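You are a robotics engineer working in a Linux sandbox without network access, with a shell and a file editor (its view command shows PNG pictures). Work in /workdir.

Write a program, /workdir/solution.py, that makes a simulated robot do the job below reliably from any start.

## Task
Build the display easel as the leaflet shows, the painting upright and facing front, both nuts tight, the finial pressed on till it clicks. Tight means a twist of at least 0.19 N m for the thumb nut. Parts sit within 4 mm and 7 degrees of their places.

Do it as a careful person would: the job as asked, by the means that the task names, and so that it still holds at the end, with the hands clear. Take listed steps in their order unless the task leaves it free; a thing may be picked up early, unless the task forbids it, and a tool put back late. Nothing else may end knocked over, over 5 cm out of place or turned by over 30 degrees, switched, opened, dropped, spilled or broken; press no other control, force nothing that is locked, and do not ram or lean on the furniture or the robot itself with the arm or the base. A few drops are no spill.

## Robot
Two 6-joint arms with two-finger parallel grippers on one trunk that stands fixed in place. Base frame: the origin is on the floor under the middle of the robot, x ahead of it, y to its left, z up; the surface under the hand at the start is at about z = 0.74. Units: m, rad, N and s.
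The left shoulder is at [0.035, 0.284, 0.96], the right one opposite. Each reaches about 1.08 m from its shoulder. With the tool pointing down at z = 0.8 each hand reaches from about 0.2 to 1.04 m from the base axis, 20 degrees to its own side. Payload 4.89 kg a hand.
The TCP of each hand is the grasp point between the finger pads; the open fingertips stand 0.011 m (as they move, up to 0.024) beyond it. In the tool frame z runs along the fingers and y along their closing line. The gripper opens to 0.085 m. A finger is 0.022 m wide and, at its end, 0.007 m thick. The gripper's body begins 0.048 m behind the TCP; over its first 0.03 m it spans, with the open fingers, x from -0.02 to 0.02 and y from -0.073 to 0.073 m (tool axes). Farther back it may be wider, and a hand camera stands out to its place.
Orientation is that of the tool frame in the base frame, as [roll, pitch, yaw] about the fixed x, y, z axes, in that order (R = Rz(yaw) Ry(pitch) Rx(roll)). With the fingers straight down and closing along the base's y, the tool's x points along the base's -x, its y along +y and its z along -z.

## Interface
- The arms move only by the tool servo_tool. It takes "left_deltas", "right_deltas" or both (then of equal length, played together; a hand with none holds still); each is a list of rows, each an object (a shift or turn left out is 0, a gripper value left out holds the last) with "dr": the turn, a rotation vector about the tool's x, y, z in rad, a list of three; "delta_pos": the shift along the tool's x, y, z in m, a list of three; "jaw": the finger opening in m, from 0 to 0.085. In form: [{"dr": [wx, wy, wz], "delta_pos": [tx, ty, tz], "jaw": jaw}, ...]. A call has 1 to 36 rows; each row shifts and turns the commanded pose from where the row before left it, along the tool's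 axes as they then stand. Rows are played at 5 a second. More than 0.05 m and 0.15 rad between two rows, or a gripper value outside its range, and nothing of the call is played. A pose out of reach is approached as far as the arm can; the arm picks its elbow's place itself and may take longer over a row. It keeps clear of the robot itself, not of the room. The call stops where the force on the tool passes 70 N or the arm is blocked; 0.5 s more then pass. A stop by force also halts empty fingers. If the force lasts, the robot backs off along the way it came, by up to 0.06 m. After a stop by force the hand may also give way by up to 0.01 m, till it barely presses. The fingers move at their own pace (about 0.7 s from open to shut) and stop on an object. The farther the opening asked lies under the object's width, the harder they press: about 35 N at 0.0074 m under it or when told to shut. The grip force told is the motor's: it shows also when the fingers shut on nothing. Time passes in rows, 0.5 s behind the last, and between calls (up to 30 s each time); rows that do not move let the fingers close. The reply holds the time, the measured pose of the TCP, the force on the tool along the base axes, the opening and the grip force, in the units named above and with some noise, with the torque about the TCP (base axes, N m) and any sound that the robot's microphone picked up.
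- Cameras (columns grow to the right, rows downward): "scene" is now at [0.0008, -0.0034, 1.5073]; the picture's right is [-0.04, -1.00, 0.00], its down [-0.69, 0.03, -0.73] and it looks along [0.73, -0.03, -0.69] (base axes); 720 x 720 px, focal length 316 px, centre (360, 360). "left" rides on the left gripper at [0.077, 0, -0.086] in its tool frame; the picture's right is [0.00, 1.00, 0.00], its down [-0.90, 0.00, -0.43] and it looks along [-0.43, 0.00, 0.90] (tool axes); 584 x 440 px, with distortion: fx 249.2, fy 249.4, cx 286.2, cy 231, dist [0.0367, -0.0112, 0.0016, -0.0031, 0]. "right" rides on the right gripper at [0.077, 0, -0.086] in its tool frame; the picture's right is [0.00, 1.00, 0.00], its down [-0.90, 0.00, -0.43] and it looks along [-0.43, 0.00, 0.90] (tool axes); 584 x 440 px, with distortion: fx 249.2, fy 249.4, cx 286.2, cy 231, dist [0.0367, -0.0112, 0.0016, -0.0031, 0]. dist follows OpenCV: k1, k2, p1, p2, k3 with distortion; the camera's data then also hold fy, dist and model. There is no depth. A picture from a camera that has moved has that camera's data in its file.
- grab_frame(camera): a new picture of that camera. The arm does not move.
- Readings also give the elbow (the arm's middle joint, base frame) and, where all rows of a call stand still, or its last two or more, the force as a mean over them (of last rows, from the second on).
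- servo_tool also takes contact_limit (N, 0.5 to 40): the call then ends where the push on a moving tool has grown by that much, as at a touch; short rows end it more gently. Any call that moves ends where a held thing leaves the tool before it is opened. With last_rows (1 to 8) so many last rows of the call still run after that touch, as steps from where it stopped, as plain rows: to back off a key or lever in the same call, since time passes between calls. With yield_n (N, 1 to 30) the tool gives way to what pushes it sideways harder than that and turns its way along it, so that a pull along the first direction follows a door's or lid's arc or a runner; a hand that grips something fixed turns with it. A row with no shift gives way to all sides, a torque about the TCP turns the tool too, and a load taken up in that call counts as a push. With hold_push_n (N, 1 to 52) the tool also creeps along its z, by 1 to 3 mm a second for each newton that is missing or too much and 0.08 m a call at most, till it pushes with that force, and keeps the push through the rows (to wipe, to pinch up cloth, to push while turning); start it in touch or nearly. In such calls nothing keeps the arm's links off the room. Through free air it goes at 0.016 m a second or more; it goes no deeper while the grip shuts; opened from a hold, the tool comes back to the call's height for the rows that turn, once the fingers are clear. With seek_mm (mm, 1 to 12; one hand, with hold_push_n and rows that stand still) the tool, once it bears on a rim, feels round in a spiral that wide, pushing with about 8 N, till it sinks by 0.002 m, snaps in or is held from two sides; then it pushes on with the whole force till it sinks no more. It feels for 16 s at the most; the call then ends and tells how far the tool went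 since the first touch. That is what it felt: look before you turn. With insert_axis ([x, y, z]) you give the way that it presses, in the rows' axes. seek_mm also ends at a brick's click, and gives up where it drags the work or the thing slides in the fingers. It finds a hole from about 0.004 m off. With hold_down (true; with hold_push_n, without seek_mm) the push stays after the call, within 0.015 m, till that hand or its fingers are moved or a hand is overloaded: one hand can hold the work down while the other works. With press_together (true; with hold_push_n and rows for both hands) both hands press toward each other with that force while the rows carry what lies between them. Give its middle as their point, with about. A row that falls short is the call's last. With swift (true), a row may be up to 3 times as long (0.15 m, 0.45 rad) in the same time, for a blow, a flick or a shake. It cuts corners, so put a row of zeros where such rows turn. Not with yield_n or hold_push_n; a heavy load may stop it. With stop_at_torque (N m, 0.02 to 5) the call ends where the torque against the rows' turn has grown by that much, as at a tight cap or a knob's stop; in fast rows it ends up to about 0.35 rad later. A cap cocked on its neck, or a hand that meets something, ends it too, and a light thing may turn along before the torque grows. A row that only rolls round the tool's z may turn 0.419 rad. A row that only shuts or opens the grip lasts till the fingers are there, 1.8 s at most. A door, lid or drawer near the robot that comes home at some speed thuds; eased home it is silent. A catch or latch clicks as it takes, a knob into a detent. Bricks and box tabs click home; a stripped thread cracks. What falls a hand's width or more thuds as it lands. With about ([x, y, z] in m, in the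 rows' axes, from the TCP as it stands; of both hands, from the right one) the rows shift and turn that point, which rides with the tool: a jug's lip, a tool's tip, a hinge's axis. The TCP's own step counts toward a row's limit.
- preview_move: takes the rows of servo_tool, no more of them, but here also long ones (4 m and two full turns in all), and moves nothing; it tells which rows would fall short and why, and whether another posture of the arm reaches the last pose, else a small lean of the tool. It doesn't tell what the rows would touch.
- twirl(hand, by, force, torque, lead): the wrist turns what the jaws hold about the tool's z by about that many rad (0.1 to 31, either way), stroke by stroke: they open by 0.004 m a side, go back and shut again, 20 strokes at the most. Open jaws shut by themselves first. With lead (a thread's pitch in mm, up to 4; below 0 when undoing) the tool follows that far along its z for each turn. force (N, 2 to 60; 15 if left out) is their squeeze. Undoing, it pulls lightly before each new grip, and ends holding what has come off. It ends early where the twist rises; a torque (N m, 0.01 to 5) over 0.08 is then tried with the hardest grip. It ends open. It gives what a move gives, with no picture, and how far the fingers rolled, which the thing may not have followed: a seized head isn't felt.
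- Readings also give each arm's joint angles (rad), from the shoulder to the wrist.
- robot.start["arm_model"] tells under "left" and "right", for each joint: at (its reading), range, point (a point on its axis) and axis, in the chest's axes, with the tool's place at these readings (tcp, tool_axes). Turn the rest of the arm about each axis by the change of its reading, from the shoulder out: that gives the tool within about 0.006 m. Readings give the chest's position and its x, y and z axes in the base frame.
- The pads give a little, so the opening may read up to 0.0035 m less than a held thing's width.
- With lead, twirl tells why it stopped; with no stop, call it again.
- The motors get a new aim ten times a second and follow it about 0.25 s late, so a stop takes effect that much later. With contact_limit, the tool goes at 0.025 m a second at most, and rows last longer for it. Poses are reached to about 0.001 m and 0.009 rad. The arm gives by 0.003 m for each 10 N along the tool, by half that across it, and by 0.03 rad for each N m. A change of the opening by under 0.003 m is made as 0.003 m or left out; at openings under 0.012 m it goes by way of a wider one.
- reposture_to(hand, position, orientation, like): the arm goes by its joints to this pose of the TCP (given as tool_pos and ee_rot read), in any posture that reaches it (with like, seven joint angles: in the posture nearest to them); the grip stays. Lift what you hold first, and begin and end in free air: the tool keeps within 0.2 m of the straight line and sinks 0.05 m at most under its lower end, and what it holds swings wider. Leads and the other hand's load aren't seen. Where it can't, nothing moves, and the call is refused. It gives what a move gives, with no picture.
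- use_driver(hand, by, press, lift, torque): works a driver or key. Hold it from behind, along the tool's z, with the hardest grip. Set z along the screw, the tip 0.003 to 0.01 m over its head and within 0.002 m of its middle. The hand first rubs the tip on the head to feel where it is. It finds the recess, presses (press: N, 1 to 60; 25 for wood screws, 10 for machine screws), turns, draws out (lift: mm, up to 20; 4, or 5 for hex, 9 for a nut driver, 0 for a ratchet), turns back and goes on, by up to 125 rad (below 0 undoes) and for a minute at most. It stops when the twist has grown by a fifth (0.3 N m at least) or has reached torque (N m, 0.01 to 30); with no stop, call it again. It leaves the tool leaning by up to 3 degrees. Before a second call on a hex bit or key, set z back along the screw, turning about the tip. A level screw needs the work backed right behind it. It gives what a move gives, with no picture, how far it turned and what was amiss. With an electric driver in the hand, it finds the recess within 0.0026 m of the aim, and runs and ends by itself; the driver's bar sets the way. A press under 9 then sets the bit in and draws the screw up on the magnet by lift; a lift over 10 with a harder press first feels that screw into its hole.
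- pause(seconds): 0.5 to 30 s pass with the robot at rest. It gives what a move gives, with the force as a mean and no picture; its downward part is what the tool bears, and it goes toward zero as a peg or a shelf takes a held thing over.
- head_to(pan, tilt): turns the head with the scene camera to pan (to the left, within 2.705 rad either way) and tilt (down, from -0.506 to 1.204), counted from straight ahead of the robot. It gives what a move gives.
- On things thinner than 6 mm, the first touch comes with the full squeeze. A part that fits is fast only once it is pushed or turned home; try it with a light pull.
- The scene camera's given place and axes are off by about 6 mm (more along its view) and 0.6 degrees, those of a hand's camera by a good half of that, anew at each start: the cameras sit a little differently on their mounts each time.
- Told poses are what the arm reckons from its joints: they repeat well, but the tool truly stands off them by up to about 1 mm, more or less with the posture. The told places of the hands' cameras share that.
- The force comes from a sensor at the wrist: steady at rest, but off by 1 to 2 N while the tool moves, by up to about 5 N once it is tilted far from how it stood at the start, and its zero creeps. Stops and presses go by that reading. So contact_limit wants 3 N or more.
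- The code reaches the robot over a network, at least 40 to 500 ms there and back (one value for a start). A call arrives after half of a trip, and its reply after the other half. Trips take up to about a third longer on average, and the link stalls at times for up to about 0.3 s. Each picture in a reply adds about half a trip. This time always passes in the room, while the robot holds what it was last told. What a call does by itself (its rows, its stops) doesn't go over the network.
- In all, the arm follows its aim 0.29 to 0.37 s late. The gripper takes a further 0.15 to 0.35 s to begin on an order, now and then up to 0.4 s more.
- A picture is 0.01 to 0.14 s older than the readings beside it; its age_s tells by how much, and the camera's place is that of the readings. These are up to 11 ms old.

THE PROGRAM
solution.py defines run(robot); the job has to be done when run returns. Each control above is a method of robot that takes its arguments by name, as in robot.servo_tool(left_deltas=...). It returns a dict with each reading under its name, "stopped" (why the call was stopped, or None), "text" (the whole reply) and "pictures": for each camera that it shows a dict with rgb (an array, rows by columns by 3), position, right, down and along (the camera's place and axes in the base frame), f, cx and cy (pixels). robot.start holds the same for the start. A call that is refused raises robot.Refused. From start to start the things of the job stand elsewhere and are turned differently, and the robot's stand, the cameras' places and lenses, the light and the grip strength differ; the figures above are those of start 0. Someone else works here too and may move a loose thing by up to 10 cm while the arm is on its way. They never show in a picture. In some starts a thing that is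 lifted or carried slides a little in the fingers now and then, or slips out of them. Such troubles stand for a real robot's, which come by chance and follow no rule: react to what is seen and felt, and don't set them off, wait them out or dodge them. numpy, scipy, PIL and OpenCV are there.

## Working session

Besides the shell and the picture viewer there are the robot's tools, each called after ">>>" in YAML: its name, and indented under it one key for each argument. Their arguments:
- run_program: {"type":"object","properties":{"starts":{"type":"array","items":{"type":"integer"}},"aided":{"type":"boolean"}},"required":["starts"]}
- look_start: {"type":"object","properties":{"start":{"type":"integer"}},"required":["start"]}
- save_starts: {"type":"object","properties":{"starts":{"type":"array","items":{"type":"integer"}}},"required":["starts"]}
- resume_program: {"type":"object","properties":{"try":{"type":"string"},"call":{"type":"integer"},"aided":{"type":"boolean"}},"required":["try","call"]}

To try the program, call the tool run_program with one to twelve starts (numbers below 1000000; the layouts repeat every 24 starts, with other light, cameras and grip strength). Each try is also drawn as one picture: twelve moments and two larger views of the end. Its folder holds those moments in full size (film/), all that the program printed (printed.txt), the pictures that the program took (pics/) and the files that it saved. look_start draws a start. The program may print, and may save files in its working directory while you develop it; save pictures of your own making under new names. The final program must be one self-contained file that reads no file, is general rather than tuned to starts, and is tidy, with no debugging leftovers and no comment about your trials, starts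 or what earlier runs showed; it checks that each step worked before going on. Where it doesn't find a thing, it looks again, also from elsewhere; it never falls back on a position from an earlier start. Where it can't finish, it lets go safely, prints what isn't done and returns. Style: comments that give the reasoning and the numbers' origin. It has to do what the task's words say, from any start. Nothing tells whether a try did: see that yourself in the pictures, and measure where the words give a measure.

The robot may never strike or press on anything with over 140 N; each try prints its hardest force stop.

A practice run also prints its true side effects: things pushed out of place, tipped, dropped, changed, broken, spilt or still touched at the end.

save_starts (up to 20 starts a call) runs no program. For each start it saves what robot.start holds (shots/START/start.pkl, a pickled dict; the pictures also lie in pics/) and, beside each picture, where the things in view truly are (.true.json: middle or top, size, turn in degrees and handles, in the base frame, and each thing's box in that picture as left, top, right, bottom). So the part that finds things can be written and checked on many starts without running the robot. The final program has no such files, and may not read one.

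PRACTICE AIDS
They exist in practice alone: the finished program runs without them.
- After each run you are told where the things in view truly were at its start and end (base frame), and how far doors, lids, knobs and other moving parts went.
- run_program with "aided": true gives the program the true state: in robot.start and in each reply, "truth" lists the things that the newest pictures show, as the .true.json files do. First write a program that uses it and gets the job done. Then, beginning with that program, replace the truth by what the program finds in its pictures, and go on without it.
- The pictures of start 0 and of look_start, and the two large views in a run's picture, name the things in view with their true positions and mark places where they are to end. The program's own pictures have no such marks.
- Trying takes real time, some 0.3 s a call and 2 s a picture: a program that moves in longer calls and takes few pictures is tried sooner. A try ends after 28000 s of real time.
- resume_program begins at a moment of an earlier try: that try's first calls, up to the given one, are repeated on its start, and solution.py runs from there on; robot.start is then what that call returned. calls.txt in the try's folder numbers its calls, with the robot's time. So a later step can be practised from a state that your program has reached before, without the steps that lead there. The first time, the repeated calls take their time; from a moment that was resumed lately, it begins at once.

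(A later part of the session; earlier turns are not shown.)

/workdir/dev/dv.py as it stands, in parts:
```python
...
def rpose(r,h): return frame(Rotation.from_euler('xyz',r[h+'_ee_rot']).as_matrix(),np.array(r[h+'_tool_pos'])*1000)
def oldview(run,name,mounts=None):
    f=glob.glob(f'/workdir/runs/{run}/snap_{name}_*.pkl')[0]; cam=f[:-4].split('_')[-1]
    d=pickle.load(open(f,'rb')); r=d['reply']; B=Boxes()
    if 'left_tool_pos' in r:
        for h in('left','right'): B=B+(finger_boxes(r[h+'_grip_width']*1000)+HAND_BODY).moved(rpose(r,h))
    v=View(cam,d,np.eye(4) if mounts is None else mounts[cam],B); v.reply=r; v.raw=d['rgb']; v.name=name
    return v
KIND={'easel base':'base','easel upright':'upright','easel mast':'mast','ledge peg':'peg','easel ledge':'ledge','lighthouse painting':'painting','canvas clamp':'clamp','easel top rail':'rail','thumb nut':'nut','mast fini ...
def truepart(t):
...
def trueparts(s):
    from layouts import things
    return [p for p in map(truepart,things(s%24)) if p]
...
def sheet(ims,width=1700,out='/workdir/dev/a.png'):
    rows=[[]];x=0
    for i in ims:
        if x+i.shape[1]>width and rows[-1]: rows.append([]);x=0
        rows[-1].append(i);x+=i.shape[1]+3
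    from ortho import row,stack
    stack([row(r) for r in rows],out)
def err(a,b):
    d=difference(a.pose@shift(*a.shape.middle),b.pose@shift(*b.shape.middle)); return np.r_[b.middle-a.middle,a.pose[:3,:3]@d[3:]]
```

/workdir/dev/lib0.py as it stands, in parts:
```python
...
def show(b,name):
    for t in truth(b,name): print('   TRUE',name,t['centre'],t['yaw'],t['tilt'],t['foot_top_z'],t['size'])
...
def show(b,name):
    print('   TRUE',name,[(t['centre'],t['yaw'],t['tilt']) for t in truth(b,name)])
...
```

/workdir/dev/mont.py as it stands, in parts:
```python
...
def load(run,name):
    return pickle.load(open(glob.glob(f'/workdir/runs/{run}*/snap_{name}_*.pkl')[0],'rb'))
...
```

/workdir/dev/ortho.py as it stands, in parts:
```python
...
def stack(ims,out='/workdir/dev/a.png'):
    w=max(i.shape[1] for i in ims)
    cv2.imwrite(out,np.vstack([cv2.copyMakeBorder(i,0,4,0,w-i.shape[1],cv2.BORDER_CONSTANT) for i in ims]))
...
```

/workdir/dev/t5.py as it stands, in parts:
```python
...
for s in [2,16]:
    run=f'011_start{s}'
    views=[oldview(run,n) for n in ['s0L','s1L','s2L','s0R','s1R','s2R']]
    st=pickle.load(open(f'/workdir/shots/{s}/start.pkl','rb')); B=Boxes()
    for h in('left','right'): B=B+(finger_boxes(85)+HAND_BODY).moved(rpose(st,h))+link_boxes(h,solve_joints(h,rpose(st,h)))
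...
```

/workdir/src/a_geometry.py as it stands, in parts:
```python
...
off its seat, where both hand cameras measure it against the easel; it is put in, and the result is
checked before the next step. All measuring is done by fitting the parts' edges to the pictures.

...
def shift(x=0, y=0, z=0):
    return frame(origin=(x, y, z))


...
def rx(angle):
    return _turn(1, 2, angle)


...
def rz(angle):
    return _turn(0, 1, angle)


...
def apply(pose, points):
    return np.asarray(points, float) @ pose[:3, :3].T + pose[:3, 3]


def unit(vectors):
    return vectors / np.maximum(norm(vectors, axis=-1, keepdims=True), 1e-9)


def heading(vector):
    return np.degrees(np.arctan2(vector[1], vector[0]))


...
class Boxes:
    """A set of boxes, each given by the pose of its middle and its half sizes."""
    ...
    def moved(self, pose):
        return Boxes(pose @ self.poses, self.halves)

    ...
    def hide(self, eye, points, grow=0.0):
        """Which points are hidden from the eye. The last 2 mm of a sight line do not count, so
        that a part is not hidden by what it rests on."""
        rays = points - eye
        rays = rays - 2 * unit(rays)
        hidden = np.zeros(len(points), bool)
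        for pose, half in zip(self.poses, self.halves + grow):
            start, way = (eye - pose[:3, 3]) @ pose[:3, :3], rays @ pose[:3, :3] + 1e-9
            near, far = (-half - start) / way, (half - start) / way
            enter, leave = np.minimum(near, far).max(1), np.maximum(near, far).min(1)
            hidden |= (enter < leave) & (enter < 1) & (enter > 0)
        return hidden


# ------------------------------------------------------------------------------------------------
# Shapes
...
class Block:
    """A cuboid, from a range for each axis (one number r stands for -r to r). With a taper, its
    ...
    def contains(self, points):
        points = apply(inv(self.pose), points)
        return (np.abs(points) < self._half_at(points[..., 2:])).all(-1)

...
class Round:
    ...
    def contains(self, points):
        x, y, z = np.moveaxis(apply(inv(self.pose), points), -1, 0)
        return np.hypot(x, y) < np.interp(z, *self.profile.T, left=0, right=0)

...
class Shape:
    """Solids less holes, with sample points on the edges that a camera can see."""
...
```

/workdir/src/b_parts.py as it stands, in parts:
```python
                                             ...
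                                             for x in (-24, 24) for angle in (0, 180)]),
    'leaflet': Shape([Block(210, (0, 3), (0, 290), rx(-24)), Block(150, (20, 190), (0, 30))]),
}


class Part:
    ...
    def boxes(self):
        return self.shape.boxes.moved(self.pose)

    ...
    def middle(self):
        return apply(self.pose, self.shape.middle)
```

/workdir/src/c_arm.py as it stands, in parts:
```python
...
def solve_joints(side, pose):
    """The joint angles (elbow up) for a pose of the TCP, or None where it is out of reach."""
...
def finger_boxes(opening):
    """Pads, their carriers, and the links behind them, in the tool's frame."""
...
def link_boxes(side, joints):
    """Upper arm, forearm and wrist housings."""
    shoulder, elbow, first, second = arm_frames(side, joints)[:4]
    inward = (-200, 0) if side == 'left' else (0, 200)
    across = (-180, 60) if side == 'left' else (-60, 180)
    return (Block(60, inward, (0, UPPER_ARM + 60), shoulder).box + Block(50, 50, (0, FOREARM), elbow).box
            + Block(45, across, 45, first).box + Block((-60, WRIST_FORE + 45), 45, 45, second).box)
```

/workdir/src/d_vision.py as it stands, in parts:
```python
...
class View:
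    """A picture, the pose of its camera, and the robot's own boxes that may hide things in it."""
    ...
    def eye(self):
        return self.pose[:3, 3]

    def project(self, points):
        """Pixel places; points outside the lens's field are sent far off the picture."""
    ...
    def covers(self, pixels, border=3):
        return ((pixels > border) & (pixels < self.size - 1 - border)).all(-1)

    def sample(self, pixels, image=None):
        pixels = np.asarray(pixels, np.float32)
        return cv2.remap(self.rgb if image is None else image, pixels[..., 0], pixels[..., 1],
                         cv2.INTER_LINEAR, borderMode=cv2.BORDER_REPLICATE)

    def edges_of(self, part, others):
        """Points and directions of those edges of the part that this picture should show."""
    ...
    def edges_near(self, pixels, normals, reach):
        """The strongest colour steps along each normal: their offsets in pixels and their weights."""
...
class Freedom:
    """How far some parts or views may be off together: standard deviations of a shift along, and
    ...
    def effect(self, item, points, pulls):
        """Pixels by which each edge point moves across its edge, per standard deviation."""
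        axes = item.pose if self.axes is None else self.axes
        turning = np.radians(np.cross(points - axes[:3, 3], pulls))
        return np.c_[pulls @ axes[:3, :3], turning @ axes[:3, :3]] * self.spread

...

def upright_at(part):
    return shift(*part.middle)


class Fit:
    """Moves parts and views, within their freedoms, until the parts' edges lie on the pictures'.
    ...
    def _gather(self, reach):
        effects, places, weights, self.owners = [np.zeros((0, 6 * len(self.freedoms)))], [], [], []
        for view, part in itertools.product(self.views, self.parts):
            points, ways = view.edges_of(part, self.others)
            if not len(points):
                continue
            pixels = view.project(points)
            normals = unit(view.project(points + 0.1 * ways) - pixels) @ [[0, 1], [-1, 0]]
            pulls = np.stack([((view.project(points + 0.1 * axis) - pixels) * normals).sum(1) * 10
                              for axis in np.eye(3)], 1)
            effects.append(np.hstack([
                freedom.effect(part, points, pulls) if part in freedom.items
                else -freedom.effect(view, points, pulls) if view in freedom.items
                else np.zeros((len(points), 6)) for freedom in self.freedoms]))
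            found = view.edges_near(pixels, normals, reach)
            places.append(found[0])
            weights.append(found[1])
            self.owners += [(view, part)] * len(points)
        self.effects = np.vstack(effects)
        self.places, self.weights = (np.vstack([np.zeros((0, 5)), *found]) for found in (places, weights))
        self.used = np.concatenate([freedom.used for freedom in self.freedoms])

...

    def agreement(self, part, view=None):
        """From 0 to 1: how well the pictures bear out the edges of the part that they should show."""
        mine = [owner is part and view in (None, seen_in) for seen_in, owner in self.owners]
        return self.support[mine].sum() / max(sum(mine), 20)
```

View /workdir/dev/a.png

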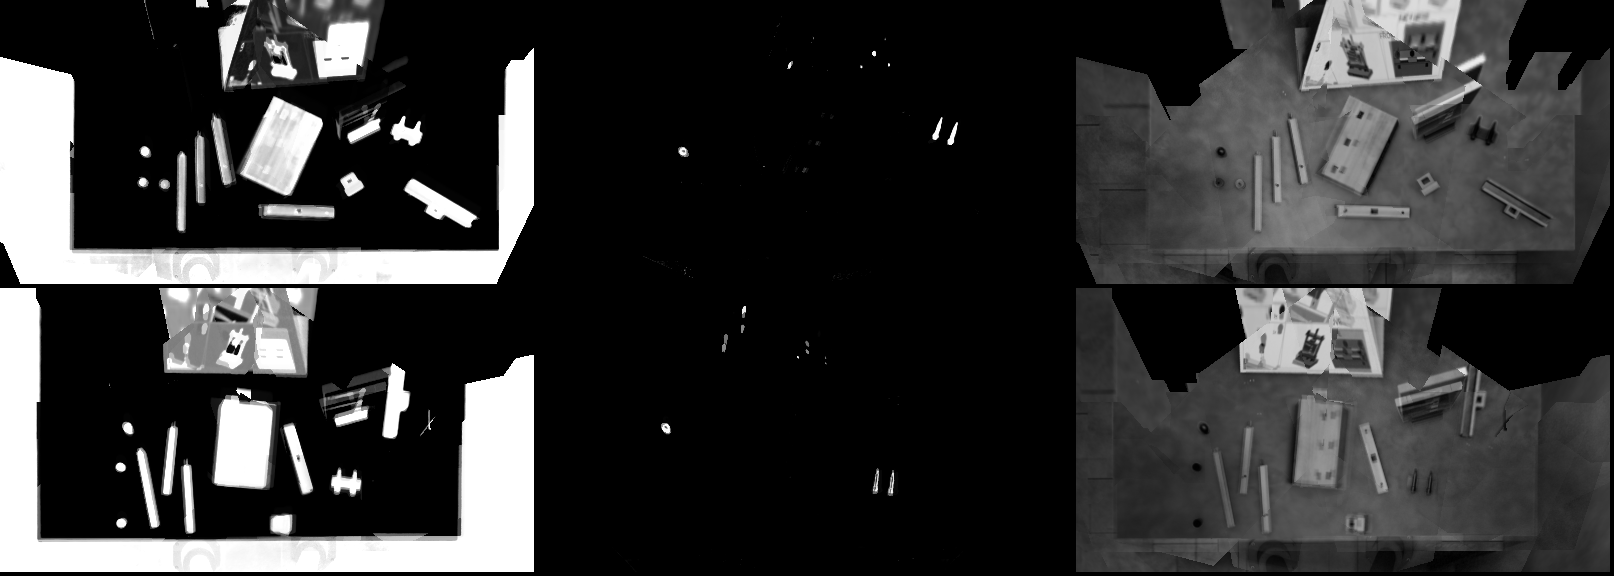

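```bash
cd /workdir/src && python3 - <<'E'
s=open('d_vision.py').read()
a=s.index("    def agreement(")
s=s[:a]+'''    def agreement(self, part):
        """From 0 to 1: how well the pictures bear out the edges of the part that they should show.
        The worst of the part's three axes counts, or a bar slid along itself would pass."""
        mine = np.array([owner is part for owner in self.owners], bool)
        support, shares = self.support[mine], (unit(self.pulls[mine]) @ part.pose[:3, :3]) ** 2
        overall = support.sum() / max(len(support), 15)
        return ((support @ shares + 3 * overall) / (shares.sum(0) + 3)).min()
'''
s=s.replace("""        effects, places, weights, self.owners = [np.zeros((0, 6 * len(self.freedoms)))], [], [], []
""","""        found = [[np.zeros((0, columns)) for columns in (6 * len(self.freedoms), 3, 5, 5)]]
        self.owners = []
""")
a=s.index("            effects.append(np.hstack(["); b=s.index("        self.used = np.concatenate")
s=s[:a]+'''            effects = np.hstack([freedom.effect(part, points, pulls) if part in freedom.items
                                 else -freedom.effect(view, points, pulls) if view in freedom.items
                                 else np.zeros((len(points), 6)) for freedom in self.freedoms])
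            found.append([effects, pulls, *view.edges_near(pixels, normals, reach)])
            self.owners += [part] * len(points)
        self.effects, self.pulls, self.places, self.weights = map(np.vstack, zip(*found))
'''+s[b:]
s=s.replace('''def upright_at(part):
    return shift(*part.middle)
''','''def lying(part, reach=4.0):
    """The freedom of a loose part on the table. Pegs and the painting rest on low stands, on
    which they may also tip."""
    spread = {'peg': (reach, reach, 2, 2, 0, reach), 'painting': (reach, reach, 0.5, 2, 0, reach)}
    return Freedom([part], spread.get(part.kind, (reach, reach, 0, 0, 0, reach)),
                   shift(*part.middle) @ rz(heading(np.cross(part.pose[:3, 1], (0, 0, 1)))))
''')
open('d_vision.py','w').write(s)
s=open('a_geometry.py').read()
a=s.index("        hidden = np.zeros(len(points), bool)"); b=s.index("\n\n\n# ----",a)
s=s[:a]+'''        hidden = np.zeros(len(points), bool)
        lengths = norm(rays, axis=1)
        for pose, half in zip(self.poses, self.halves + grow):
            to_box = pose[:3, 3] - eye
            close = np.flatnonzero(rays @ to_box > lengths * np.sqrt(max(to_box @ to_box - half @ half, 0)))
            start, way = -to_box @ pose[:3, :3], rays[close] @ pose[:3, :3] + 1e-9
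            near, far = (-half - start) / way, (half - start) / way
            enter, leave = np.minimum(near, far).max(1), np.maximum(near, far).min(1)
            hidden[close] |= (enter < leave) & (enter < 1) & (enter > 0)
        return hidden'''+s[b:]
open('a_geometry.py','w').write(s)
E
cat > e_find.py <<'E'


# ------------------------------------------------------------------------------------------------
# Finding: pictures are laid onto the table's plane and searched for the parts' footprints
# ------------------------------------------------------------------------------------------------

CELL = 3.0
GRID_X, GRID_Y = np.meshgrid(np.arange(480, 1330, CELL), np.arange(-800, 801, CELL), indexing='ij')

# The ways a thing can lie, the one it is laid out in first, and what colour it has from above.
FLAT = [np.eye(4)]
POST_RESTS = [rx(-90), rx(-90) @ rz(90)]
RESTS = {'upright': POST_RESTS, 'mast': POST_RESTS, 'finial': [np.eye(4), rx(105), rx(180)],
         'ledge': [np.eye(4), rx(90), rx(180)], 'clamp': [np.eye(4), rx(90), rx(180), rx(-90)]}
COLOURS = {'peg': 'red', 'finial': 'red', 'painting': 'pale', 'leaflet': 'pale'}
STANDS = {'peg': 3, 'painting': 6}      # how far their stands raise them
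ROUND_KINDS = ('nut', 'finial')


def resting(kind, rest, x, y, yaw):
    """The pose of a thing that lies on the table with its middle over (x, y)."""
    shape = SHAPES[kind]
    turned = rz(yaw) @ rest @ shift(*-shape.middle)
    return shift(x, y, TABLE + STANDS.get(kind, 0) - shape.boxes.moved(turned).corners()[..., 2].min()) @ turned


class TableMap:
    """What several pictures show of the table, as seen from straight above."""

    def __init__(self, views, tall=()):
        self.views, self.layers = views, {}
        self.tall = sum((part.boxes for part in tall), Boxes())
        self.colours = [self._colours(view) for view in views]
        tabletop = [np.where(weight > 0, 1 - colours[..., 0], 0) for colours, weight in self._lay(TABLE)]
        self.bare = np.max(tabletop, 0) > 0.8       # some picture shows the bare table there

    def _colours(self, view):
        """Warm, red and pale, each from 0 to 1, against the table's own colour in this picture."""
        red, green, blue = np.moveaxis(np.log(view.rgb + 10), -1, 0)
        warmth, light = red - blue, np.minimum(red, blue)
        pixels = view.project(np.stack([GRID_X, GRID_Y, np.full_like(GRID_X, TABLE)], -1)[40:190:4, 80:-80:4])
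        column, row = pixels[view.covers(pixels)].astype(int).T
        table_warmth = np.percentile(warmth[row, column], 25)
        table = warmth[row, column] < table_warmth + 0.1
        table_light = np.percentile(light[row, column][table], 80)
        return np.clip(np.stack([(warmth - table_warmth - 0.15) / 0.25, (red - green - 0.65) / 0.3,
                                 (light - table_light - 0.15) / 0.3], -1), 0, 1).astype(np.float32)

    def _lay(self, height):
        points = np.stack([GRID_X, GRID_Y, np.full_like(GRID_X, height)], -1)
        for view, colours in zip(self.views, self.colours):
            pixels = view.project(points)
            seen = view.covers(pixels)
            seen[seen] = ~(view.robot_boxes + self.tall).hide(view.eye, points[seen], grow=3)
            yield view.sample(pixels, colours), seen * (norm(points - view.eye, axis=2) / 300) ** -3

    def layer(self, colour, height):
        """One colour at one height; nearer pictures count for more."""
        height = 8 * round(height / 8)
        if height not in self.layers:
            colours, weights = map(np.array, zip(*self._lay(height)))
            self.layers[height] = (colours * weights[..., None]).sum(0) / (weights.sum(0)[..., None] + 1e-6)
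        warm, red, pale = np.moveaxis(self.layers[height].astype(np.float32), -1, 0)
        return {'warm': warm * (1 - red), 'red': red, 'pale': pale}[colour]

    def matches(self, kind, rest, taken):
        """Poses at which the colour fills the footprint but not a band round it, best first."""
        model = Part(kind, resting(kind, rest, 0, 0, 0))
        corners = model.boxes.corners()
        height = TABLE + 10 if kind == 'leaflet' else corners[..., 2].max() - 3
        layer = self.layer(COLOURS.get(kind, 'warm'), height)
        radius = int(norm(corners[..., :2], axis=-1).max() / CELL) + 4
        cells = np.moveaxis(np.mgrid[-radius:radius + 1, -radius:radius + 1], 0, -1) * CELL
        levels = np.linspace(corners[..., 2].min(), corners[..., 2].max(), 12)[1:-1]
        footprint = np.any([model.shape.contains(apply(inv(model.pose), np.insert(cells, 2, z, -1)))
                            for z in levels], 0).astype(np.uint8)
        grown = [cv2.dilate(footprint, np.ones((size, size), np.uint8)) for size in (3, 7)]
        band = grown[1] - grown[0]
        template = (footprint / footprint.sum() - band / band.sum()).astype(np.float32)
        spins = kind in ROUND_KINDS and abs(rest[2, 2]) > 0.9
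        yaws = [0] if spins else np.arange(0, 360, 4 if radius > 25 else 10)
        scores = np.array([cv2.filter2D(layer, -1, cv2.warpAffine(
            template, cv2.getRotationMatrix2D((radius, radius), float(yaw), 1), template.shape)) for yaw in yaws])
        scores[:, covered(taken)] = 0
        while scores.max() > 0.25:
            turn, row, column = np.unravel_index(scores.argmax(), scores.shape)
            x, y = GRID_X[row, column], GRID_Y[row, column]
            yield scores[turn, row, column], resting(kind, rest, x, y, yaws[turn])
            alike = np.abs((np.array(yaws) - yaws[turn] + 180) % 360 - 180) < 50
            scores[alike[:, None, None] & (np.hypot(GRID_X - x, GRID_Y - y) < 15 + radius * CELL / 5)] = 0

    def find(self, kind, known, tumbled=False):
        """The most likely thing of a kind besides the known ones, and how well its edges agree."""
        best = None, 0, 0
        for rest in RESTS.get(kind, FLAT)[:None if tumbled else 1]:
            for score, pose in itertools.islice(self.matches(kind, rest, known), 8):
                if score + 1 < best[2]:
                    break
                part = Part(kind, pose)
                views = sorted(self.views, key=lambda view: -len(view.edges_of(part, known)[0])
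                               / norm(view.eye - part.middle))[:3]
                agreement = Fit(views, [part], [lying(part)], known).agreement(part)
                if score + 2 * agreement > best[2]:
                    best = part, agreement, score + 2 * agreement
        return best[:2]


def covered(parts, margin=0):
    """The cells of the grid that lie under some parts."""
    mask = np.zeros(GRID_X.shape, np.uint8)
    for part in parts:
        for corners in Boxes(part.boxes.poses, part.boxes.halves + margin).corners():
            cells = (corners[:, 1::-1] - (GRID_Y[0, 0], GRID_X[0, 0])) / CELL
            cv2.fillConvexPoly(mask, cv2.convexHull(np.rint(cells).astype(np.int32)), 1)
    return mask > 0
E
cd ../dev; cat > t6.py <<'E'
from dv import *
def startviews(s):
    st=pickle.load(open(f'/workdir/shots/{s}/start.pkl','rb')); B=Boxes()
    for h in('left','right'): B=B+(finger_boxes(85)+HAND_BODY).moved(rpose(st,h))+link_boxes(h,solve_joints(h,rpose(st,h)))
    return [View(c,st['pictures'][c],np.eye(4),B) for c in('left','right','scene')]
for s in map(int,sys.argv[1:]):
    run=f'011_start{s}'; t=time.time()
    views=[oldview(run,n) for n in ['s0L','s1L','s2L','s0R','s1R','s2R']]+startviews(s)
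    T=trueparts(s); print('start',s)
    for it in range(2):
        m=TableMap(views); K=[]; A=[]
        for k in ['leaflet','base','ledge','rail','mast','upright','upright','clamp','painting','peg','peg','finial','nut','nut'] if it else ['base','ledge','rail','mast','upright','upright']:
            p,a=m.find(k,K)
            if p is None: print('no',k); continue
            K.append(p); A.append(a)
        use=[p for p in K if p.kind in('base','upright','mast','rail','ledge','clamp')]
        f=Fit(views,use,[Freedom([v for v in views if v.camera==c],[2.5,2.5,4,.3,.3,.3] if c!='scene' else [4,4,8,.5,.5,.5]) for c in('left','right','scene')]+[lying(p,2) for p in use],K)
        out=[]
        for p,a in zip(K,A):
            c=[q for q in T if q.kind==p.kind]
            if not c: out.append(f'{p.kind} {p.pose[:2,3].round()} {heading(p.pose[:,0]):.0f} a{a:.2f}'); continue
            q=min(c,key=lambda q:norm(q.middle-p.middle)); e=err(q,p); ang=0 if p.kind in ROUND_KINDS else e[5]
            out.append(f'{p.kind[:4]} {norm(e[:3]):.1f} {ang:.0f} a{a:.2f}')
        print('  ',' | '.join(out),'t',round(time.time()-t,1))
E
python3 t6.py 1 2 3 & python3 t6.py 7 10 16 > o2.txt; wait; cat o2.txt; grep -h -o "leaf.*" ../runs/011_start{1,2,3,7,10,16}/printed.txt
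```

```text
start 1
   base 1.4 0 a0.68 | ledg 0.9 -0 a0.26 | rail 727.2 -107 a0.24 | mast 106.7 12 a0.44 | upri 1.7 -0 a0.63 | upri 303.7 98 a0.34 t 19.5
   leaflet [921. 156.] 150 a0.35 | base 394.3 39 a0.22 | ledg 1.0 -0 a0.73 | rail 727.3 -107 a0.28 | mast 119.1 16 a0.63 | upri 1.2 -0 a0.80 | upri 607.5 -89 a0.27 | clam 337.7 -46 a0.22 | pain 1.1 -0 a0.60 | peg 0.5 -0 a0.54 | peg 0.1 2 a0.68 | fini 1.4 0 a0.58 | nut 1.7 0 a0.69 | nut 1.5 0 a0.68 t 45.6
start 2
   base 711.8 24 a0.01 | ledg 684.2 -49 a0.17 | rail 1.2 180 a0.63 | mast 11.9 -180 a0.31 | upri 0.6 0 a0.41 | upri 652.9 48 a0.29 t 20.4
   leaflet [1292.  -61.] 94 a0.35 | base 713.8 25 a0.02 | ledg 421.5 29 a0.16 | rail 314.6 93 a0.24 | mast 0.8 0 a0.52 | upri 0.6 -1 a0.77 | upri 652.9 48 a0.30 | clam 0.7 1 a0.73 | pain 1.1 0 a0.54 | peg 2.5 -0 a0.58 | peg 3.0 0 a0.59 | fini 0.8 0 a0.53 | nut 0.5 0 a0.72 | nut 0.6 0 a0.76 t 44.9
start 3
   base 283.4 140 a0.20 | ledg 7.1 0 a0.31 | rail 449.1 -102 a0.22 | mast 11.4 -180 a0.41 | upri 1.1 0 a0.48 | upri 116.2 180 a0.26 t 20.1
   leaflet [1003.  -61.] 60 a0.26 | base 243.0 50 a0.29 | ledg 6.4 0 a0.50 | rail 448.9 78 a0.22 | mast 1.0 0 a0.64 | upri 0.7 0 a0.70 | upri 250.7 23 a0.29 | clam 2.6 0 a0.60 | pain 7.1 -179 a0.37 | peg 5.1 0 a0.45 | peg 5.2 1 a0.46 | fini 1.3 0 a0.57 | nut 0.8 0 a0.75 | nut 1.0 0 a0.73 t 49.2
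start 7
   base 446.9 96 a0.09 | ledg 731.8 92 a0.18 | rail 657.7 74 a0.14 | mast 137.4 164 a0.24 | upri 672.2 -173 a0.47 | upri 297.0 19 a0.19 t 21.6
   leaflet [1279.  -12.] 96 a0.31 | base 0.2 -0 a0.67 | ledg 0.4 -0 a0.62 | rail 658.2 -106 a0.21 | mast 0.5 -0 a0.76 | upri 0.5 -0 a0.63 | upri 581.3 111 a0.36 | clam 0.6 0 a0.50 | pain 1.4 180 a0.58 | peg 2.8 -0 a0.44 | peg 2.0 1 a0.41 | fini 1.1 0 a0.53 | nut 0.5 0 a0.69 | nut 1.0 0 a0.61 t 47.2
start 10
   base 507.5 93 a0.19 | ledg 1.1 -1 a0.42 | rail 586.2 98 a0.18 | mast 178.3 -34 a0.28 | upri 0.2 -0 a0.37 | upri 127.2 -152 a0.24 t 20.4
   leaflet [1054.  210.] -106 a0.20 | base 13.9 0 a0.22 | ledg 1.2 -1 a0.67 | rail 586.0 -83 a0.20 | mast 178.6 -34 a0.37 | upri 0.1 -0 a0.61 | upri 393.4 117 a0.22 | clam 427.8 -128 a0.20 | pain 0.4 0 a0.61 | peg 0.5 -1 a0.55 | peg 1.4 -1 a0.55 | fini 3.2 0 a0.52 | nut 1.1 0 a0.64 | nut 0.6 0 a0.62 t 47.3
start 16
   base 283.6 -84 a0.22 | ledg 338.3 24 a0.12 | rail 349.9 -13 a0.12 | mast 4.0 -0 a0.33 | upri 4.2 -0 a0.46 | upri 278.7 95 a0.36 t 21.6
   leaflet [1294.  104.] 89 a0.27 | base 1.5 -0 a0.30 | ledg 341.3 24 a0.09 | rail 350.2 -13 a0.17 | mast 2.0 -0 a0.40 | upri 2.4 0 a0.50 | upri 667.0 170 a0.26 | clam 0.7 1 a0.38 | pain 4.1 2 a0.44 | peg 3.5 0 a0.35 | peg 2.4 0 a0.35 | fini 3.7 0 a0.49 | nut 4.2 0 a0.51 | nut 4.4 0 a0.42 t 50.8
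leaflet', [1.2, -0.128, 0.873], -86.0, [0.42, 0.193, 0.265])]
leaflet', [1.223, -0.083, 0.873], -70.0, [0.42, 0.193, 0.265])]
leaflet', [1.219, -0.085, 0.873], -80.0, [0.42, 0.193, 0.265])]
leaflet', [1.163, 0.119, 0.873], -97.0, [0.42, 0.193, 0.265])]
```

```bash
cd /workdir/dev; cat > t7.py <<'E'
from dv import *
exec(open('t6.py').read().split('for s in map')[0])
s=2;run=f'011_start{s}'
views=[oldview(run,n) for n in ['s0L','s1L','s2L','s0R','s1R','s2R']]+startviews(s)
m=TableMap(views); T=trueparts(s); print(T[0].middle,heading(T[0].pose[:,0]))
for sc,pose in itertools.islice(m.matches('base',np.eye(4),[]),8): print(round(sc,2),pose[:3,3],round(heading(pose[:,0])))
sheet([cv2.cvtColor((x*255).astype(np.uint8)[::-1,::-1],cv2.COLOR_GRAY2BGR) for x in(m.layer('warm',769),m.bare,m.layer('pale',750))])
E
python3 t7.py
```

```text
[907. -96. 756.] -25.000000000000004
0.65 [1023. -800.  740.] 0
0.65 [1023. -800.  740.] 180
0.58 [ 879. -800.  740.] 0
0.58 [ 879. -800.  740.] 180
0.57 [ 927. -800.  740.] 0
0.57 [ 927. -800.  740.] 180
0.57 [ 975. -800.  740.] 0
0.57 [ 975. -800.  740.] 180
```

View /workdir/dev/a.png

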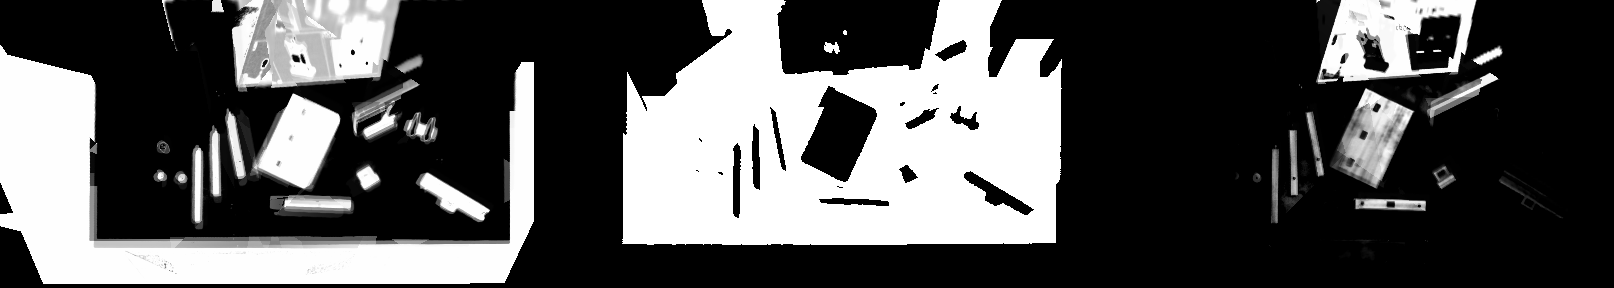

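```bash
cd /workdir/dev; cat >> t7.py <<'E'
for k in ['base','rail','upright']:
  for i,(sc,pose) in enumerate(itertools.islice(m.matches(k,RESTS.get(k,FLAT)[0],[]),60)):
    p=Part(k,pose)
    if min(norm(p.middle-q.middle) for q in T if q.kind==k)<40: print(k,i,round(sc,2),p.middle,round(heading(pose[:,0])))
E
python3 t7.py | tail -n +10
```

```text
base 12 0.48 [ 900. -116.  756.] 156
base 13 0.48 [ 900. -116.  756.] -24
base 30 0.41 [897. -68. 756.] 156
base 31 0.41 [918. -74. 756.] -24
base 34 0.39 [942. -95. 756.] 128
base 35 0.39 [897. -98. 756.] 28
base 36 0.39 [897. -98. 756.] -152
base 43 0.36 [ 909. -107.  756.] -76
base 46 0.35 [ 900. -113.  756.] 104
rail 8 0.61 [ 717. -146.  746.] -92
rail 9 0.61 [ 717. -146.  746.] 88
rail 22 0.47 [ 720. -107.  746.] -92
rail 23 0.47 [ 720. -107.  746.] 88
upright 0 0.78 [852. 151. 747.] -88
upright 1 0.76 [834. 151. 747.] 92
upright 4 0.7 [906.  88. 747.] -80
upright 5 0.69 [888.  85. 747.] 100
upright 8 0.61 [891. 151. 747.] -88
upright 12 0.55 [945.  94. 747.] -80
upright 13 0.54 [873. 151. 747.] 92
upright 20 0.48 [927.  91. 747.] 100
```

```bash
cd /workdir/src && python3 - <<'E'
s=open('e_find.py').read()
s=s.replace("""        self.bare = np.max(tabletop, 0) > 0.8       # some picture shows the bare table there
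""","""        self.bare = np.max(tabletop, 0) > 0.8       # some picture shows the bare table there
        wide = cv2.erode(self.bare.astype(np.uint8), np.ones((9, 9), np.uint8))
        self.on_table = cv2.fillConvexPoly(np.zeros_like(wide), cv2.convexHull(cv2.findNonZero(wide)), 1) > 0
""")
s=s.replace("""        height = TABLE + 10 if kind == 'leaflet' else corners[..., 2].max() - 3
        layer = self.layer(COLOURS.get(kind, 'warm'), height)
""","""        height = {'leaflet': TABLE + 10, 'painting': corners[..., 2].max()}.get(kind, model.middle[2] + 3)
        # Squaring damps the side faces, which only some of the pictures show.
        layer = self.layer(COLOURS.get(kind, 'warm'), height) ** 2
""")
s=s.replace("scores[:, covered(taken)] = 0","scores[:, covered(taken) | ~self.on_table] = 0")
s=s.replace("if score + 1 < best[2]:","if score + 1.7 < best[2]:")
open('e_find.py','w').write(s)
E
cd ../dev; export OMP_NUM_THREADS=1 OPENBLAS_NUM_THREADS=1; python3 -m cProfile -o prof.out t6.py 1 2 3 & python3 t6.py 7 10 16 > o2.txt; wait; cat o2.txt; python3 -c "
import pstats;pstats.Stats('prof.out').sort_stats('tottime').print_stats(8)" | tail -12 | cut -c1-150
```

```text
start 1
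   base 1.3 0 a0.68 | ledg 0.9 -0 a0.26 | rail 0.8 -0 a0.43 | mast 2.0 0 a0.67 | upri 1.1 -0 a0.67 | upri 1.8 -0 a0.63 t 16.2
   leaflet [1317.   10.] 8 a0.40 | base 1.4 0 a0.73 | ledg 0.9 -0 a0.72 | rail 727.1 -107 a0.27 | mast 106.6 12 a0.45 | upri 1.7 -0 a0.73 | upri 295.5 97 a0.31 | clam 466.9 -172 a0.24 | pain 1.2 0 a0.58 | peg 1.0 0 a0.54 | peg 0.8 1 a0.53 | fini 1.5 0 a0.58 | nut 1.8 0 a0.69 | nut 1.7 0 a0.68 t 41.9
start 2
   base 1.0 -0 a0.43 | ledg 421.5 29 a0.15 | rail 297.0 -78 a0.22 | mast 12.3 -180 a0.31 | upri 0.5 0 a0.41 | upri 652.9 48 a0.29 t 15.1
   leaflet [1226. -290.] -66 a0.21 | base 0.6 -0 a0.64 | ledg 659.2 132 a0.22 | rail 1.5 180 a0.72 | mast 0.8 0 a0.55 | upri 0.6 0 a0.73 | upri 652.7 48 a0.30 | clam 0.7 1 a0.73 | pain 0.7 -180 a0.56 | peg 2.1 -0 a0.58 | peg 2.8 0 a0.59 | fini 1.1 0 a0.53 | nut 0.5 0 a0.72 | nut 0.7 0 a0.77 t 39.9
start 3
   base 0.9 -0 a0.27 | ledg 1.1 -1 a0.32 | rail 1.4 -0 a0.38 | mast 11.1 -180 a0.41 | upri 0.4 -0 a0.58 | upri 0.8 0 a0.48 t 15.0
   leaflet [1003.  -64.] 60 a0.37 | base 259.2 50 a0.28 | ledg 1.0 -1 a0.79 | rail 1.4 -0 a0.76 | mast 1.3 0 a0.66 | upri 0.7 0 a0.75 | upri 0.5 -0 a0.70 | clam 1.1 -0 a0.73 | pain 3.0 -0 a0.66 | peg 1.9 0 a0.70 | peg 2.2 0 a0.69 | fini 1.4 0 a0.57 | nut 1.5 0 a0.74 | nut 1.4 0 a0.73 t 37.1
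start 7
   base 0.2 -0 a0.49 | ledg 0.3 -0 a0.60 | rail 716.2 -95 a0.20 | mast 59.3 -11 a0.33 | upri 0.4 -0 a0.37 | upri 673.7 -174 a0.47 t 14.7
   leaflet [1279.  -15.] 95 a0.31 | base 0.2 -0 a0.71 | ledg 0.4 -0 a0.76 | rail 658.2 -106 a0.21 | mast 0.5 -0 a0.78 | upri 0.5 -0 a0.63 | upri 520.7 -71 a0.59 | clam 0.6 0 a0.77 | pain 1.1 1 a0.62 | peg 0.2 -0 a0.62 | peg 0.7 1 a0.60 | fini 1.7 0 a0.57 | nut 0.3 0 a0.69 | nut 0.1 0 a0.60 t 38.2
start 10
   base 0.7 0 a0.39 | ledg 1.2 -1 a0.42 | rail 585.8 97 a0.18 | mast 115.2 -3 a0.42 | upri 0.8 -0 a0.39 | upri 553.5 109 a0.26 t 13.5
   leaflet [1234.  -54.] 3 a0.23 | base 0.8 0 a0.64 | ledg 1.2 -1 a0.67 | rail 585.9 -83 a0.20 | mast 178.5 -34 a0.42 | upri 0.1 -0 a0.56 | upri 414.9 40 a0.30 | clam 0.5 -0 a0.65 | pain 0.2 180 a0.57 | peg 1.5 -1 a0.56 | peg 0.5 -1 a0.55 | fini 0.9 0 a0.52 | nut 0.7 0 a0.63 | nut 0.3 0 a0.60 t 36.8
start 16
   base 1.6 -0 a0.36 | ledg 338.0 24 a0.12 | rail 350.2 167 a0.13 | mast 2.0 -0 a0.34 | upri 2.3 0 a0.45 | upri 671.6 170 a0.26 t 14.3
   leaflet [1297.  117.] 89 a0.30 | base 1.5 -0 a0.68 | ledg 338.0 24 a0.19 | rail 350.1 167 a0.20 | mast 2.0 -0 a0.55 | upri 2.4 0 a0.64 | upri 683.0 -10 a0.35 | clam 0.7 1 a0.47 | pain 3.5 -179 a0.53 | peg 1.7 0 a0.48 | peg 1.4 -0 a0.48 | fini 2.4 0 a0.52 | nut 2.0 0 a0.57 | nut 2.6 0 a0.41 t 38.2

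   ncalls  tottime  percall  cumtime  percall filename:lineno(function)
     4113   31.090    0.008   31.090    0.008 {filter2D}
  1137286   20.791    0.000   20.791    0.000 {method 'reduce' of 'numpy.ufunc' objects}
    17163   12.192    0.001   20.734    0.001 /workdir/src/a_geometry.py:122(hide)
      940   11.306    0.012   23.054    0.025 /workdir/src/d_vision.py:139(_search)
      487    6.099    0.013   48.279    0.099 /workdir/src/e_find.py:68(matches)
   111496    3.877    0.000    3.927    0.000 /workdir/src/a_geometry.py:74(apply)
    24497    3.152    0.000    3.152    0.000 /workdir/src/a_geometry.py:159(_half_at)
    30750    2.748    0.000    4.478    0.000 /workdir/src/d_vision.py:24(project)
```

```bash
cd /workdir/dev; cat > t7.py <<'E'
from dv import *
exec(open('t6.py').read().split('for s in map')[0])
ims=[]
for s in (10,16,7):
  run=f'011_start{s}'
  views=[oldview(run,n) for n in ['s0L','s1L','s2L','s0R','s1R','s2R']]+startviews(s)
  m=TableMap(views); T=trueparts(s); q=[q for q in T if q.kind=='rail'][0]; print(q.middle,heading(q.pose[:,0]))
  for sc,pose in itertools.islice(m.matches('rail',np.eye(4),[]),8): print(round(sc,2),pose[:2,3],round(heading(pose[:,0])),end='; ')
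  print()
  ims+=[cv2.cvtColor((x*255).astype(np.uint8)[::-1,::-1],cv2.COLOR_GRAY2BGR) for x in(m.layer('warm',749)**2,m.bare*0.5+m.on_table*0.5,m.layer('pale',750))]
sheet(ims)
E
python3 t7.py
```

```text
[ 803. -235.  746.] -94.0
0.83 [849. 343.] -176; 0.83 [849. 343.] 4; 0.83 [774. 295.] 0; 0.83 [774. 295.] 180; 0.8 [879. 163.] -32; 0.8 [879. 163.] 148; 0.76 [888. 346.] 4; 0.76 [888. 346.] -176; 
[ 841. -144.  746.] 16.0
0.76 [ 840. -143.] 16; 0.76 [ 840. -143.] -164; 0.76 [735. 304.] -168; 0.76 [735. 304.] 12; 0.75 [834. 241.] -4; 0.75 [834. 241.] 176; 0.74 [720. 184.] -176; 0.74 [720. 184.] 4; 
[ 839. -354.  746.] 102.0
0.86 [846. 301.] -4; 0.86 [846. 301.] 176; 0.84 [828. 358.] -172; 0.84 [828. 358.] 8; 0.81 [903. 241.] -8; 0.81 [903. 241.] 172; 0.78 [867. 364.] -172; 0.78 [867. 364.] 8; 
```

View /workdir/dev/a.png

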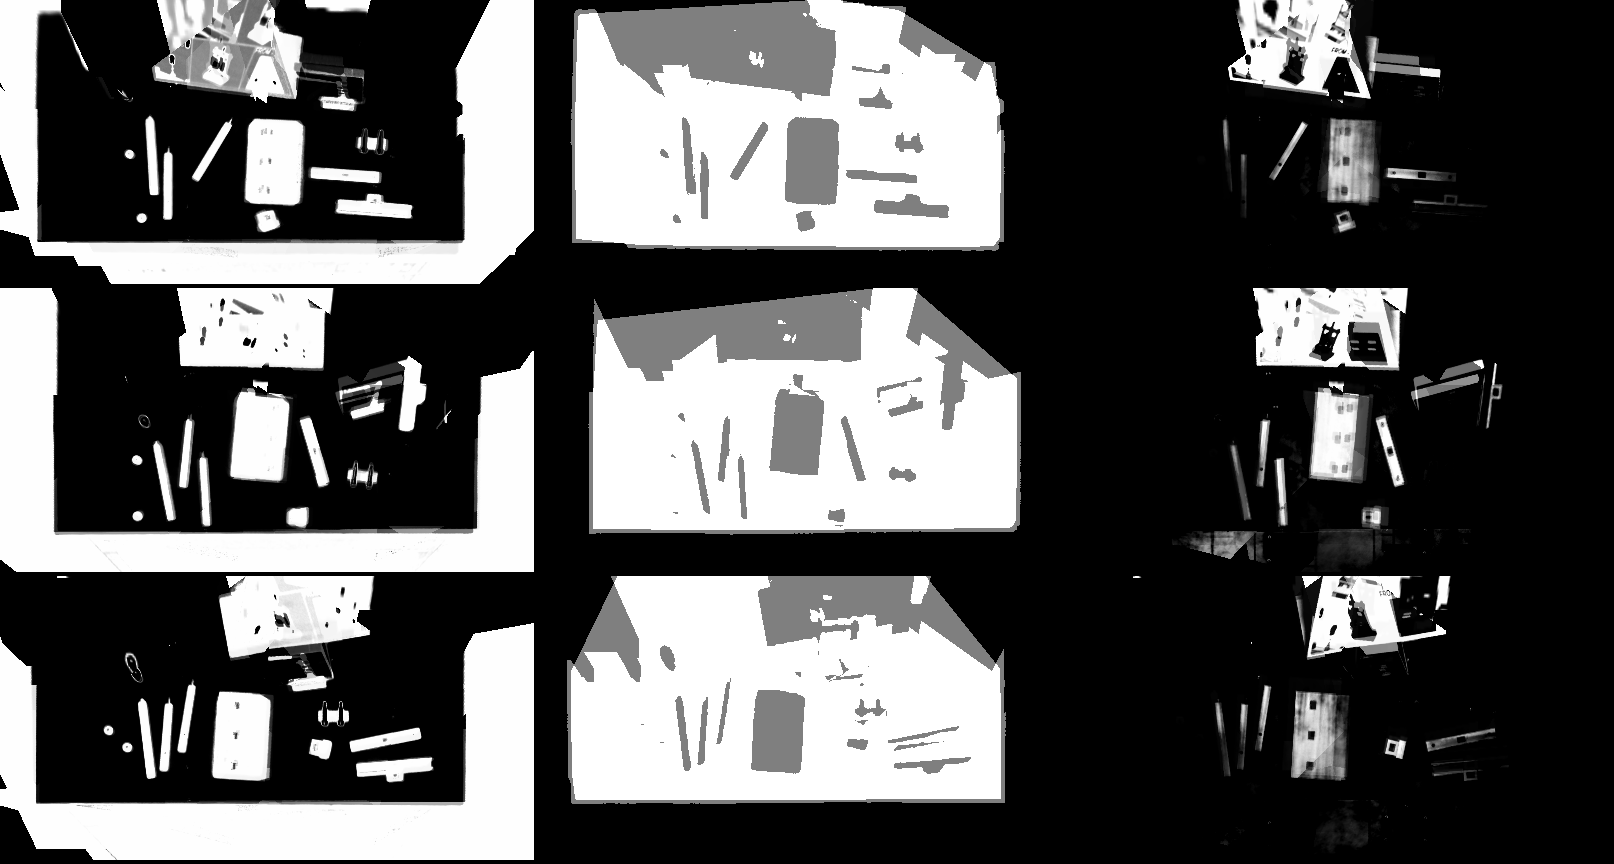

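```bash
cd /workdir/src && python3 - <<'E'
s=open('e_find.py').read()
a=s.index("    def matches(")
s=s[:a]+'''    def matches(self, kind, rest, known):
        """Poses at which the colour fills the footprint but not a band round it, best first."""
        model = Part(kind, resting(kind, rest, 0, 0, 0))
        corners = model.boxes.corners()
        height = corners[..., 2].max() if kind == 'painting' else model.middle[2] + 3
        taken = covered(known, margin=4)
        # Squaring damps the side faces, which only some of the pictures show.
        layer = np.where(taken, 0, self.layer(COLOURS.get(kind, 'warm'), height) ** 2)
        radius = int(norm(corners[..., :2], axis=-1).max() / CELL) + 4
        template = footprint_template(model, radius)
        spins = kind in ROUND_KINDS and abs(rest[2, 2]) > 0.9
        yaws = np.arange(0, 1 if spins else 360, 5 if radius > 25 else 10)
        scores = np.array([cv2.filter2D(layer, -1, cv2.warpAffine(
            template, cv2.getRotationMatrix2D((radius, radius), float(yaw), 1), template.shape)) for yaw in yaws])
        scores[:, taken | ~self.on_table] = 0
        while True:
            turn, row, column = np.unravel_index(scores.argmax(), scores.shape)
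            x, y, score = GRID_X[row, column], GRID_Y[row, column], scores[turn, row, column]
            if score < 0.2:
                return
            yield score, resting(kind, rest, x, y, yaws[turn])
            alike = np.abs((yaws - yaws[turn] + 180) % 360 - 180) < 50
            scores[alike[:, None, None] & (np.hypot(GRID_X - x, GRID_Y - y) < 15 + radius * CELL / 2)] = 0

    def best_views(self, part, known):
        return sorted(self.views, key=lambda view: -len(view.edges_of(part, known)[0])
                      / norm(view.eye - part.middle))[:3]

    def find(self, kind, known, tumbled=False):
        """The most likely thing of a kind besides the known ones, or None."""
        best, best_merit = None, 0
        for rest in RESTS.get(kind, FLAT)[:None if tumbled else 1]:
            for score, pose in itertools.islice(self.matches(kind, rest, known), 12):
                if score + 1.6 < best_merit:
                    break
                part = Part(kind, pose)
                merit = score + 2 * Fit(self.best_views(part, known), [part], [lying(part)], known).agreement(part)
                if merit > best_merit:
                    best, best_merit = part, merit
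        return best

    def find_leaflet(self, known):
        """The leaflet leans back from the long bright strip that its lower edge makes."""
        for _, pose in self.matches('leaflet edge', np.eye(4), known):
            return Part('leaflet', pose @ rz(180 if pose[0, 1] < 0 else 0) @ shift(y=-15))


def footprint_template(model, radius):
    """Weights over the grid's cells: the footprint, less a band round it. Blur makes things look
    about 2 mm larger on each side."""
    count = int(CELL) * (2 * radius + 1)
    places = np.moveaxis(np.mgrid[:count, :count], 0, -1) - (count - 1) / 2
    heights = model.boxes.corners()[..., 2]
    outside = np.ones((count, count), np.uint8)
    for z, solid in itertools.product(np.linspace(heights.min(), heights.max(), 7)[1:-1], model.shape.solids):
        outside[solid.contains(apply(inv(model.pose), np.insert(places, 2, z, -1)))] = 0
    distance = cv2.distanceTransform(outside, cv2.DIST_L2, 3)
    inner, band = distance <= 2, (distance > 3) & (distance < 9)
    template = (inner / inner.sum() - band / band.sum()) * CELL ** 2
    return cv2.resize(template.astype(np.float32), (2 * radius + 1,) * 2, interpolation=cv2.INTER_AREA)


'''+s[s.index("def covered("):]
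s=s.replace("'leaflet': 'pale'}","'leaflet edge': 'pale'}")
open('e_find.py','w').write(s)
s=open('b_parts.py').read()
s=s.replace("""(0, 30))]),
}""","""(0, 30))]),
    'leaflet edge': Shape([Block(210, 15, (0, 10))]),
}""")
open('b_parts.py','w').write(s)
E
cd ../dev; python3 - <<'E'
s=open('t6.py').read()
a=s.index("    for it in range(2):")
s=s[:a]+'''    m=TableMap(views); K=[]
    for k in ['base','ledge','rail','mast','upright','upright']:
        p=m.find(k,K)
        if p: K.append(p)
    use=list(K)
    f=Fit(views,use,[Freedom([v for v in views if v.camera==c],[2.5,2.5,4,.3,.3,.3] if c!='scene' else [4,4,8,.5,.5,.5]) for c in('left','right','scene')]+[lying(p,2) for p in use],K)
    def rep():
        out=[]
        for p in K:
            a=Fit(m.best_views(p,K),[p],[lying(p,2)],K).agreement(p) if p.kind!='leaflet' else 0
            c=[q for q in T if q.kind==p.kind]
            if not c: out.append(f'{p.kind} {p.middle.round()} {heading(p.pose[:,0]):.0f}'); continue
            q=min(c,key=lambda q:norm(q.middle-p.middle)); e=err(q,p); ang=0 if p.kind in ROUND_KINDS else e[5]
            out.append(f'{p.kind[:4]} {norm(e[:3]):.1f} {ang:.0f} a{a:.2f}')
        print('  ',' | '.join(out),'t',round(time.time()-t,1))
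    m=TableMap(views); K.append(m.find_leaflet(K))
    for k in ['clamp','painting','peg','peg','finial','nut','nut']:
        p=m.find(k,K)
        if p: K.append(p)
    rep()
'''
open('t6.py','w').write(s)
E
export OMP_NUM_THREADS=1 OPENBLAS_NUM_THREADS=1; python3 t6.py 1 2 3 & python3 t6.py 7 10 16 > o2.txt; wait; cat o2.txt; grep -h -o "leaf.*" ../runs/011_start{1,2,3,7,10,16}/printed.txt
```

```text
start 1
   base 1.4 0 a0.73 | ledg 0.8 -0 a0.72 | rail 0.8 180 a0.75 | mast 2.0 0 a0.69 | upri 1.7 -0 a0.73 | upri 1.1 -0 a0.80 | leaflet [1250.  -22.  872.] -85 | clam 0.9 -1 a0.61 | pain 1.3 0 a0.58 | peg 1.1 0 a0.54 | peg 1.0 1 a0.52 | fini 1.5 0 a0.58 | nut 1.9 0 a0.69 | nut 1.7 0 a0.68 t 24.2
start 2
   base 0.6 -0 a0.65 | ledg 1.4 -0 a0.67 | rail 1.5 -0 a0.74 | mast 12.4 -180 a0.46 | upri 0.8 -1 a0.79 | upri 0.6 0 a0.72 | leaflet [1190. -130.  872.] -85 | clam 0.8 1 a0.73 | pain 0.8 0 a0.56 | peg 1.9 -0 a0.58 | peg 2.7 0 a0.59 | fini 1.2 0 a0.53 | nut 0.5 0 a0.73 | nut 0.8 0 a0.77 t 23.9
start 3
   base 0.9 -0 a0.74 | ledg 1.1 -1 a0.79 | rail 1.4 -0 a0.76 | mast 11.1 -180 a0.45 | upri 0.7 0 a0.75 | upri 0.4 -0 a0.70 | leaflet [1269. -225.  872.] 0 | clam 1.5 -0 a0.74 | pain 3.0 -0 a0.65 | peg 1.9 0 a0.70 | peg 2.3 0 a0.69 | fini 1.4 0 a0.57 | nut 1.5 0 a0.74 | nut 1.4 0 a0.73 t 23.3
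start 7
   base 0.2 -0 a0.71 | ledg 0.3 -0 a0.76 | rail 0.1 180 a0.80 | mast 59.3 -11 a0.41 | upri 0.6 -0 a0.63 | upri 70.9 -169 a0.42 | leaflet [1213.  -87.  872.] -80 | clam 0.6 0 a0.77 | pain 1.2 -179 a0.63 | peg 0.5 -0 a0.63 | peg 0.8 1 a0.59 | fini 1.7 0 a0.57 | nut 0.3 0 a0.69 | nut 0.1 0 a0.60 t 25.0
start 10
   base 1.0 0 a0.63 | ledg 1.2 -1 a0.67 | rail 0.8 180 a0.75 | mast 0.6 1 a0.61 | upri 0.9 -0 a0.65 | upri 0.2 -0 a0.59 | leaflet [1248.  -85.  872.] -165 | clam 0.3 -0 a0.64 | pain 0.4 -0 a0.59 | peg 1.3 -1 a0.56 | peg 0.4 -1 a0.55 | fini 0.6 0 a0.52 | nut 0.5 0 a0.63 | nut 0.3 0 a0.61 t 26.5
start 16
   base 1.0 -0 a0.67 | ledg 1.7 0 a0.65 | rail 0.9 -180 a0.71 | mast 1.9 -0 a0.54 | upri 2.2 0 a0.64 | upri 2.0 0 a0.72 | leaflet [1190.   43.  872.] -90 | clam 0.1 1 a0.56 | pain 2.8 1 a0.55 | peg 1.6 0 a0.48 | peg 1.1 -0 a0.49 | fini 2.3 0 a0.52 | nut 2.0 0 a0.57 | nut 2.7 0 a0.46 t 27.1
leaflet', [1.2, -0.128, 0.873], -86.0, [0.42, 0.193, 0.265])]
leaflet', [1.223, -0.083, 0.873], -70.0, [0.42, 0.193, 0.265])]
leaflet', [1.219, -0.085, 0.873], -80.0, [0.42, 0.193, 0.265])]
leaflet', [1.163, 0.119, 0.873], -97.0, [0.42, 0.193, 0.265])]
```

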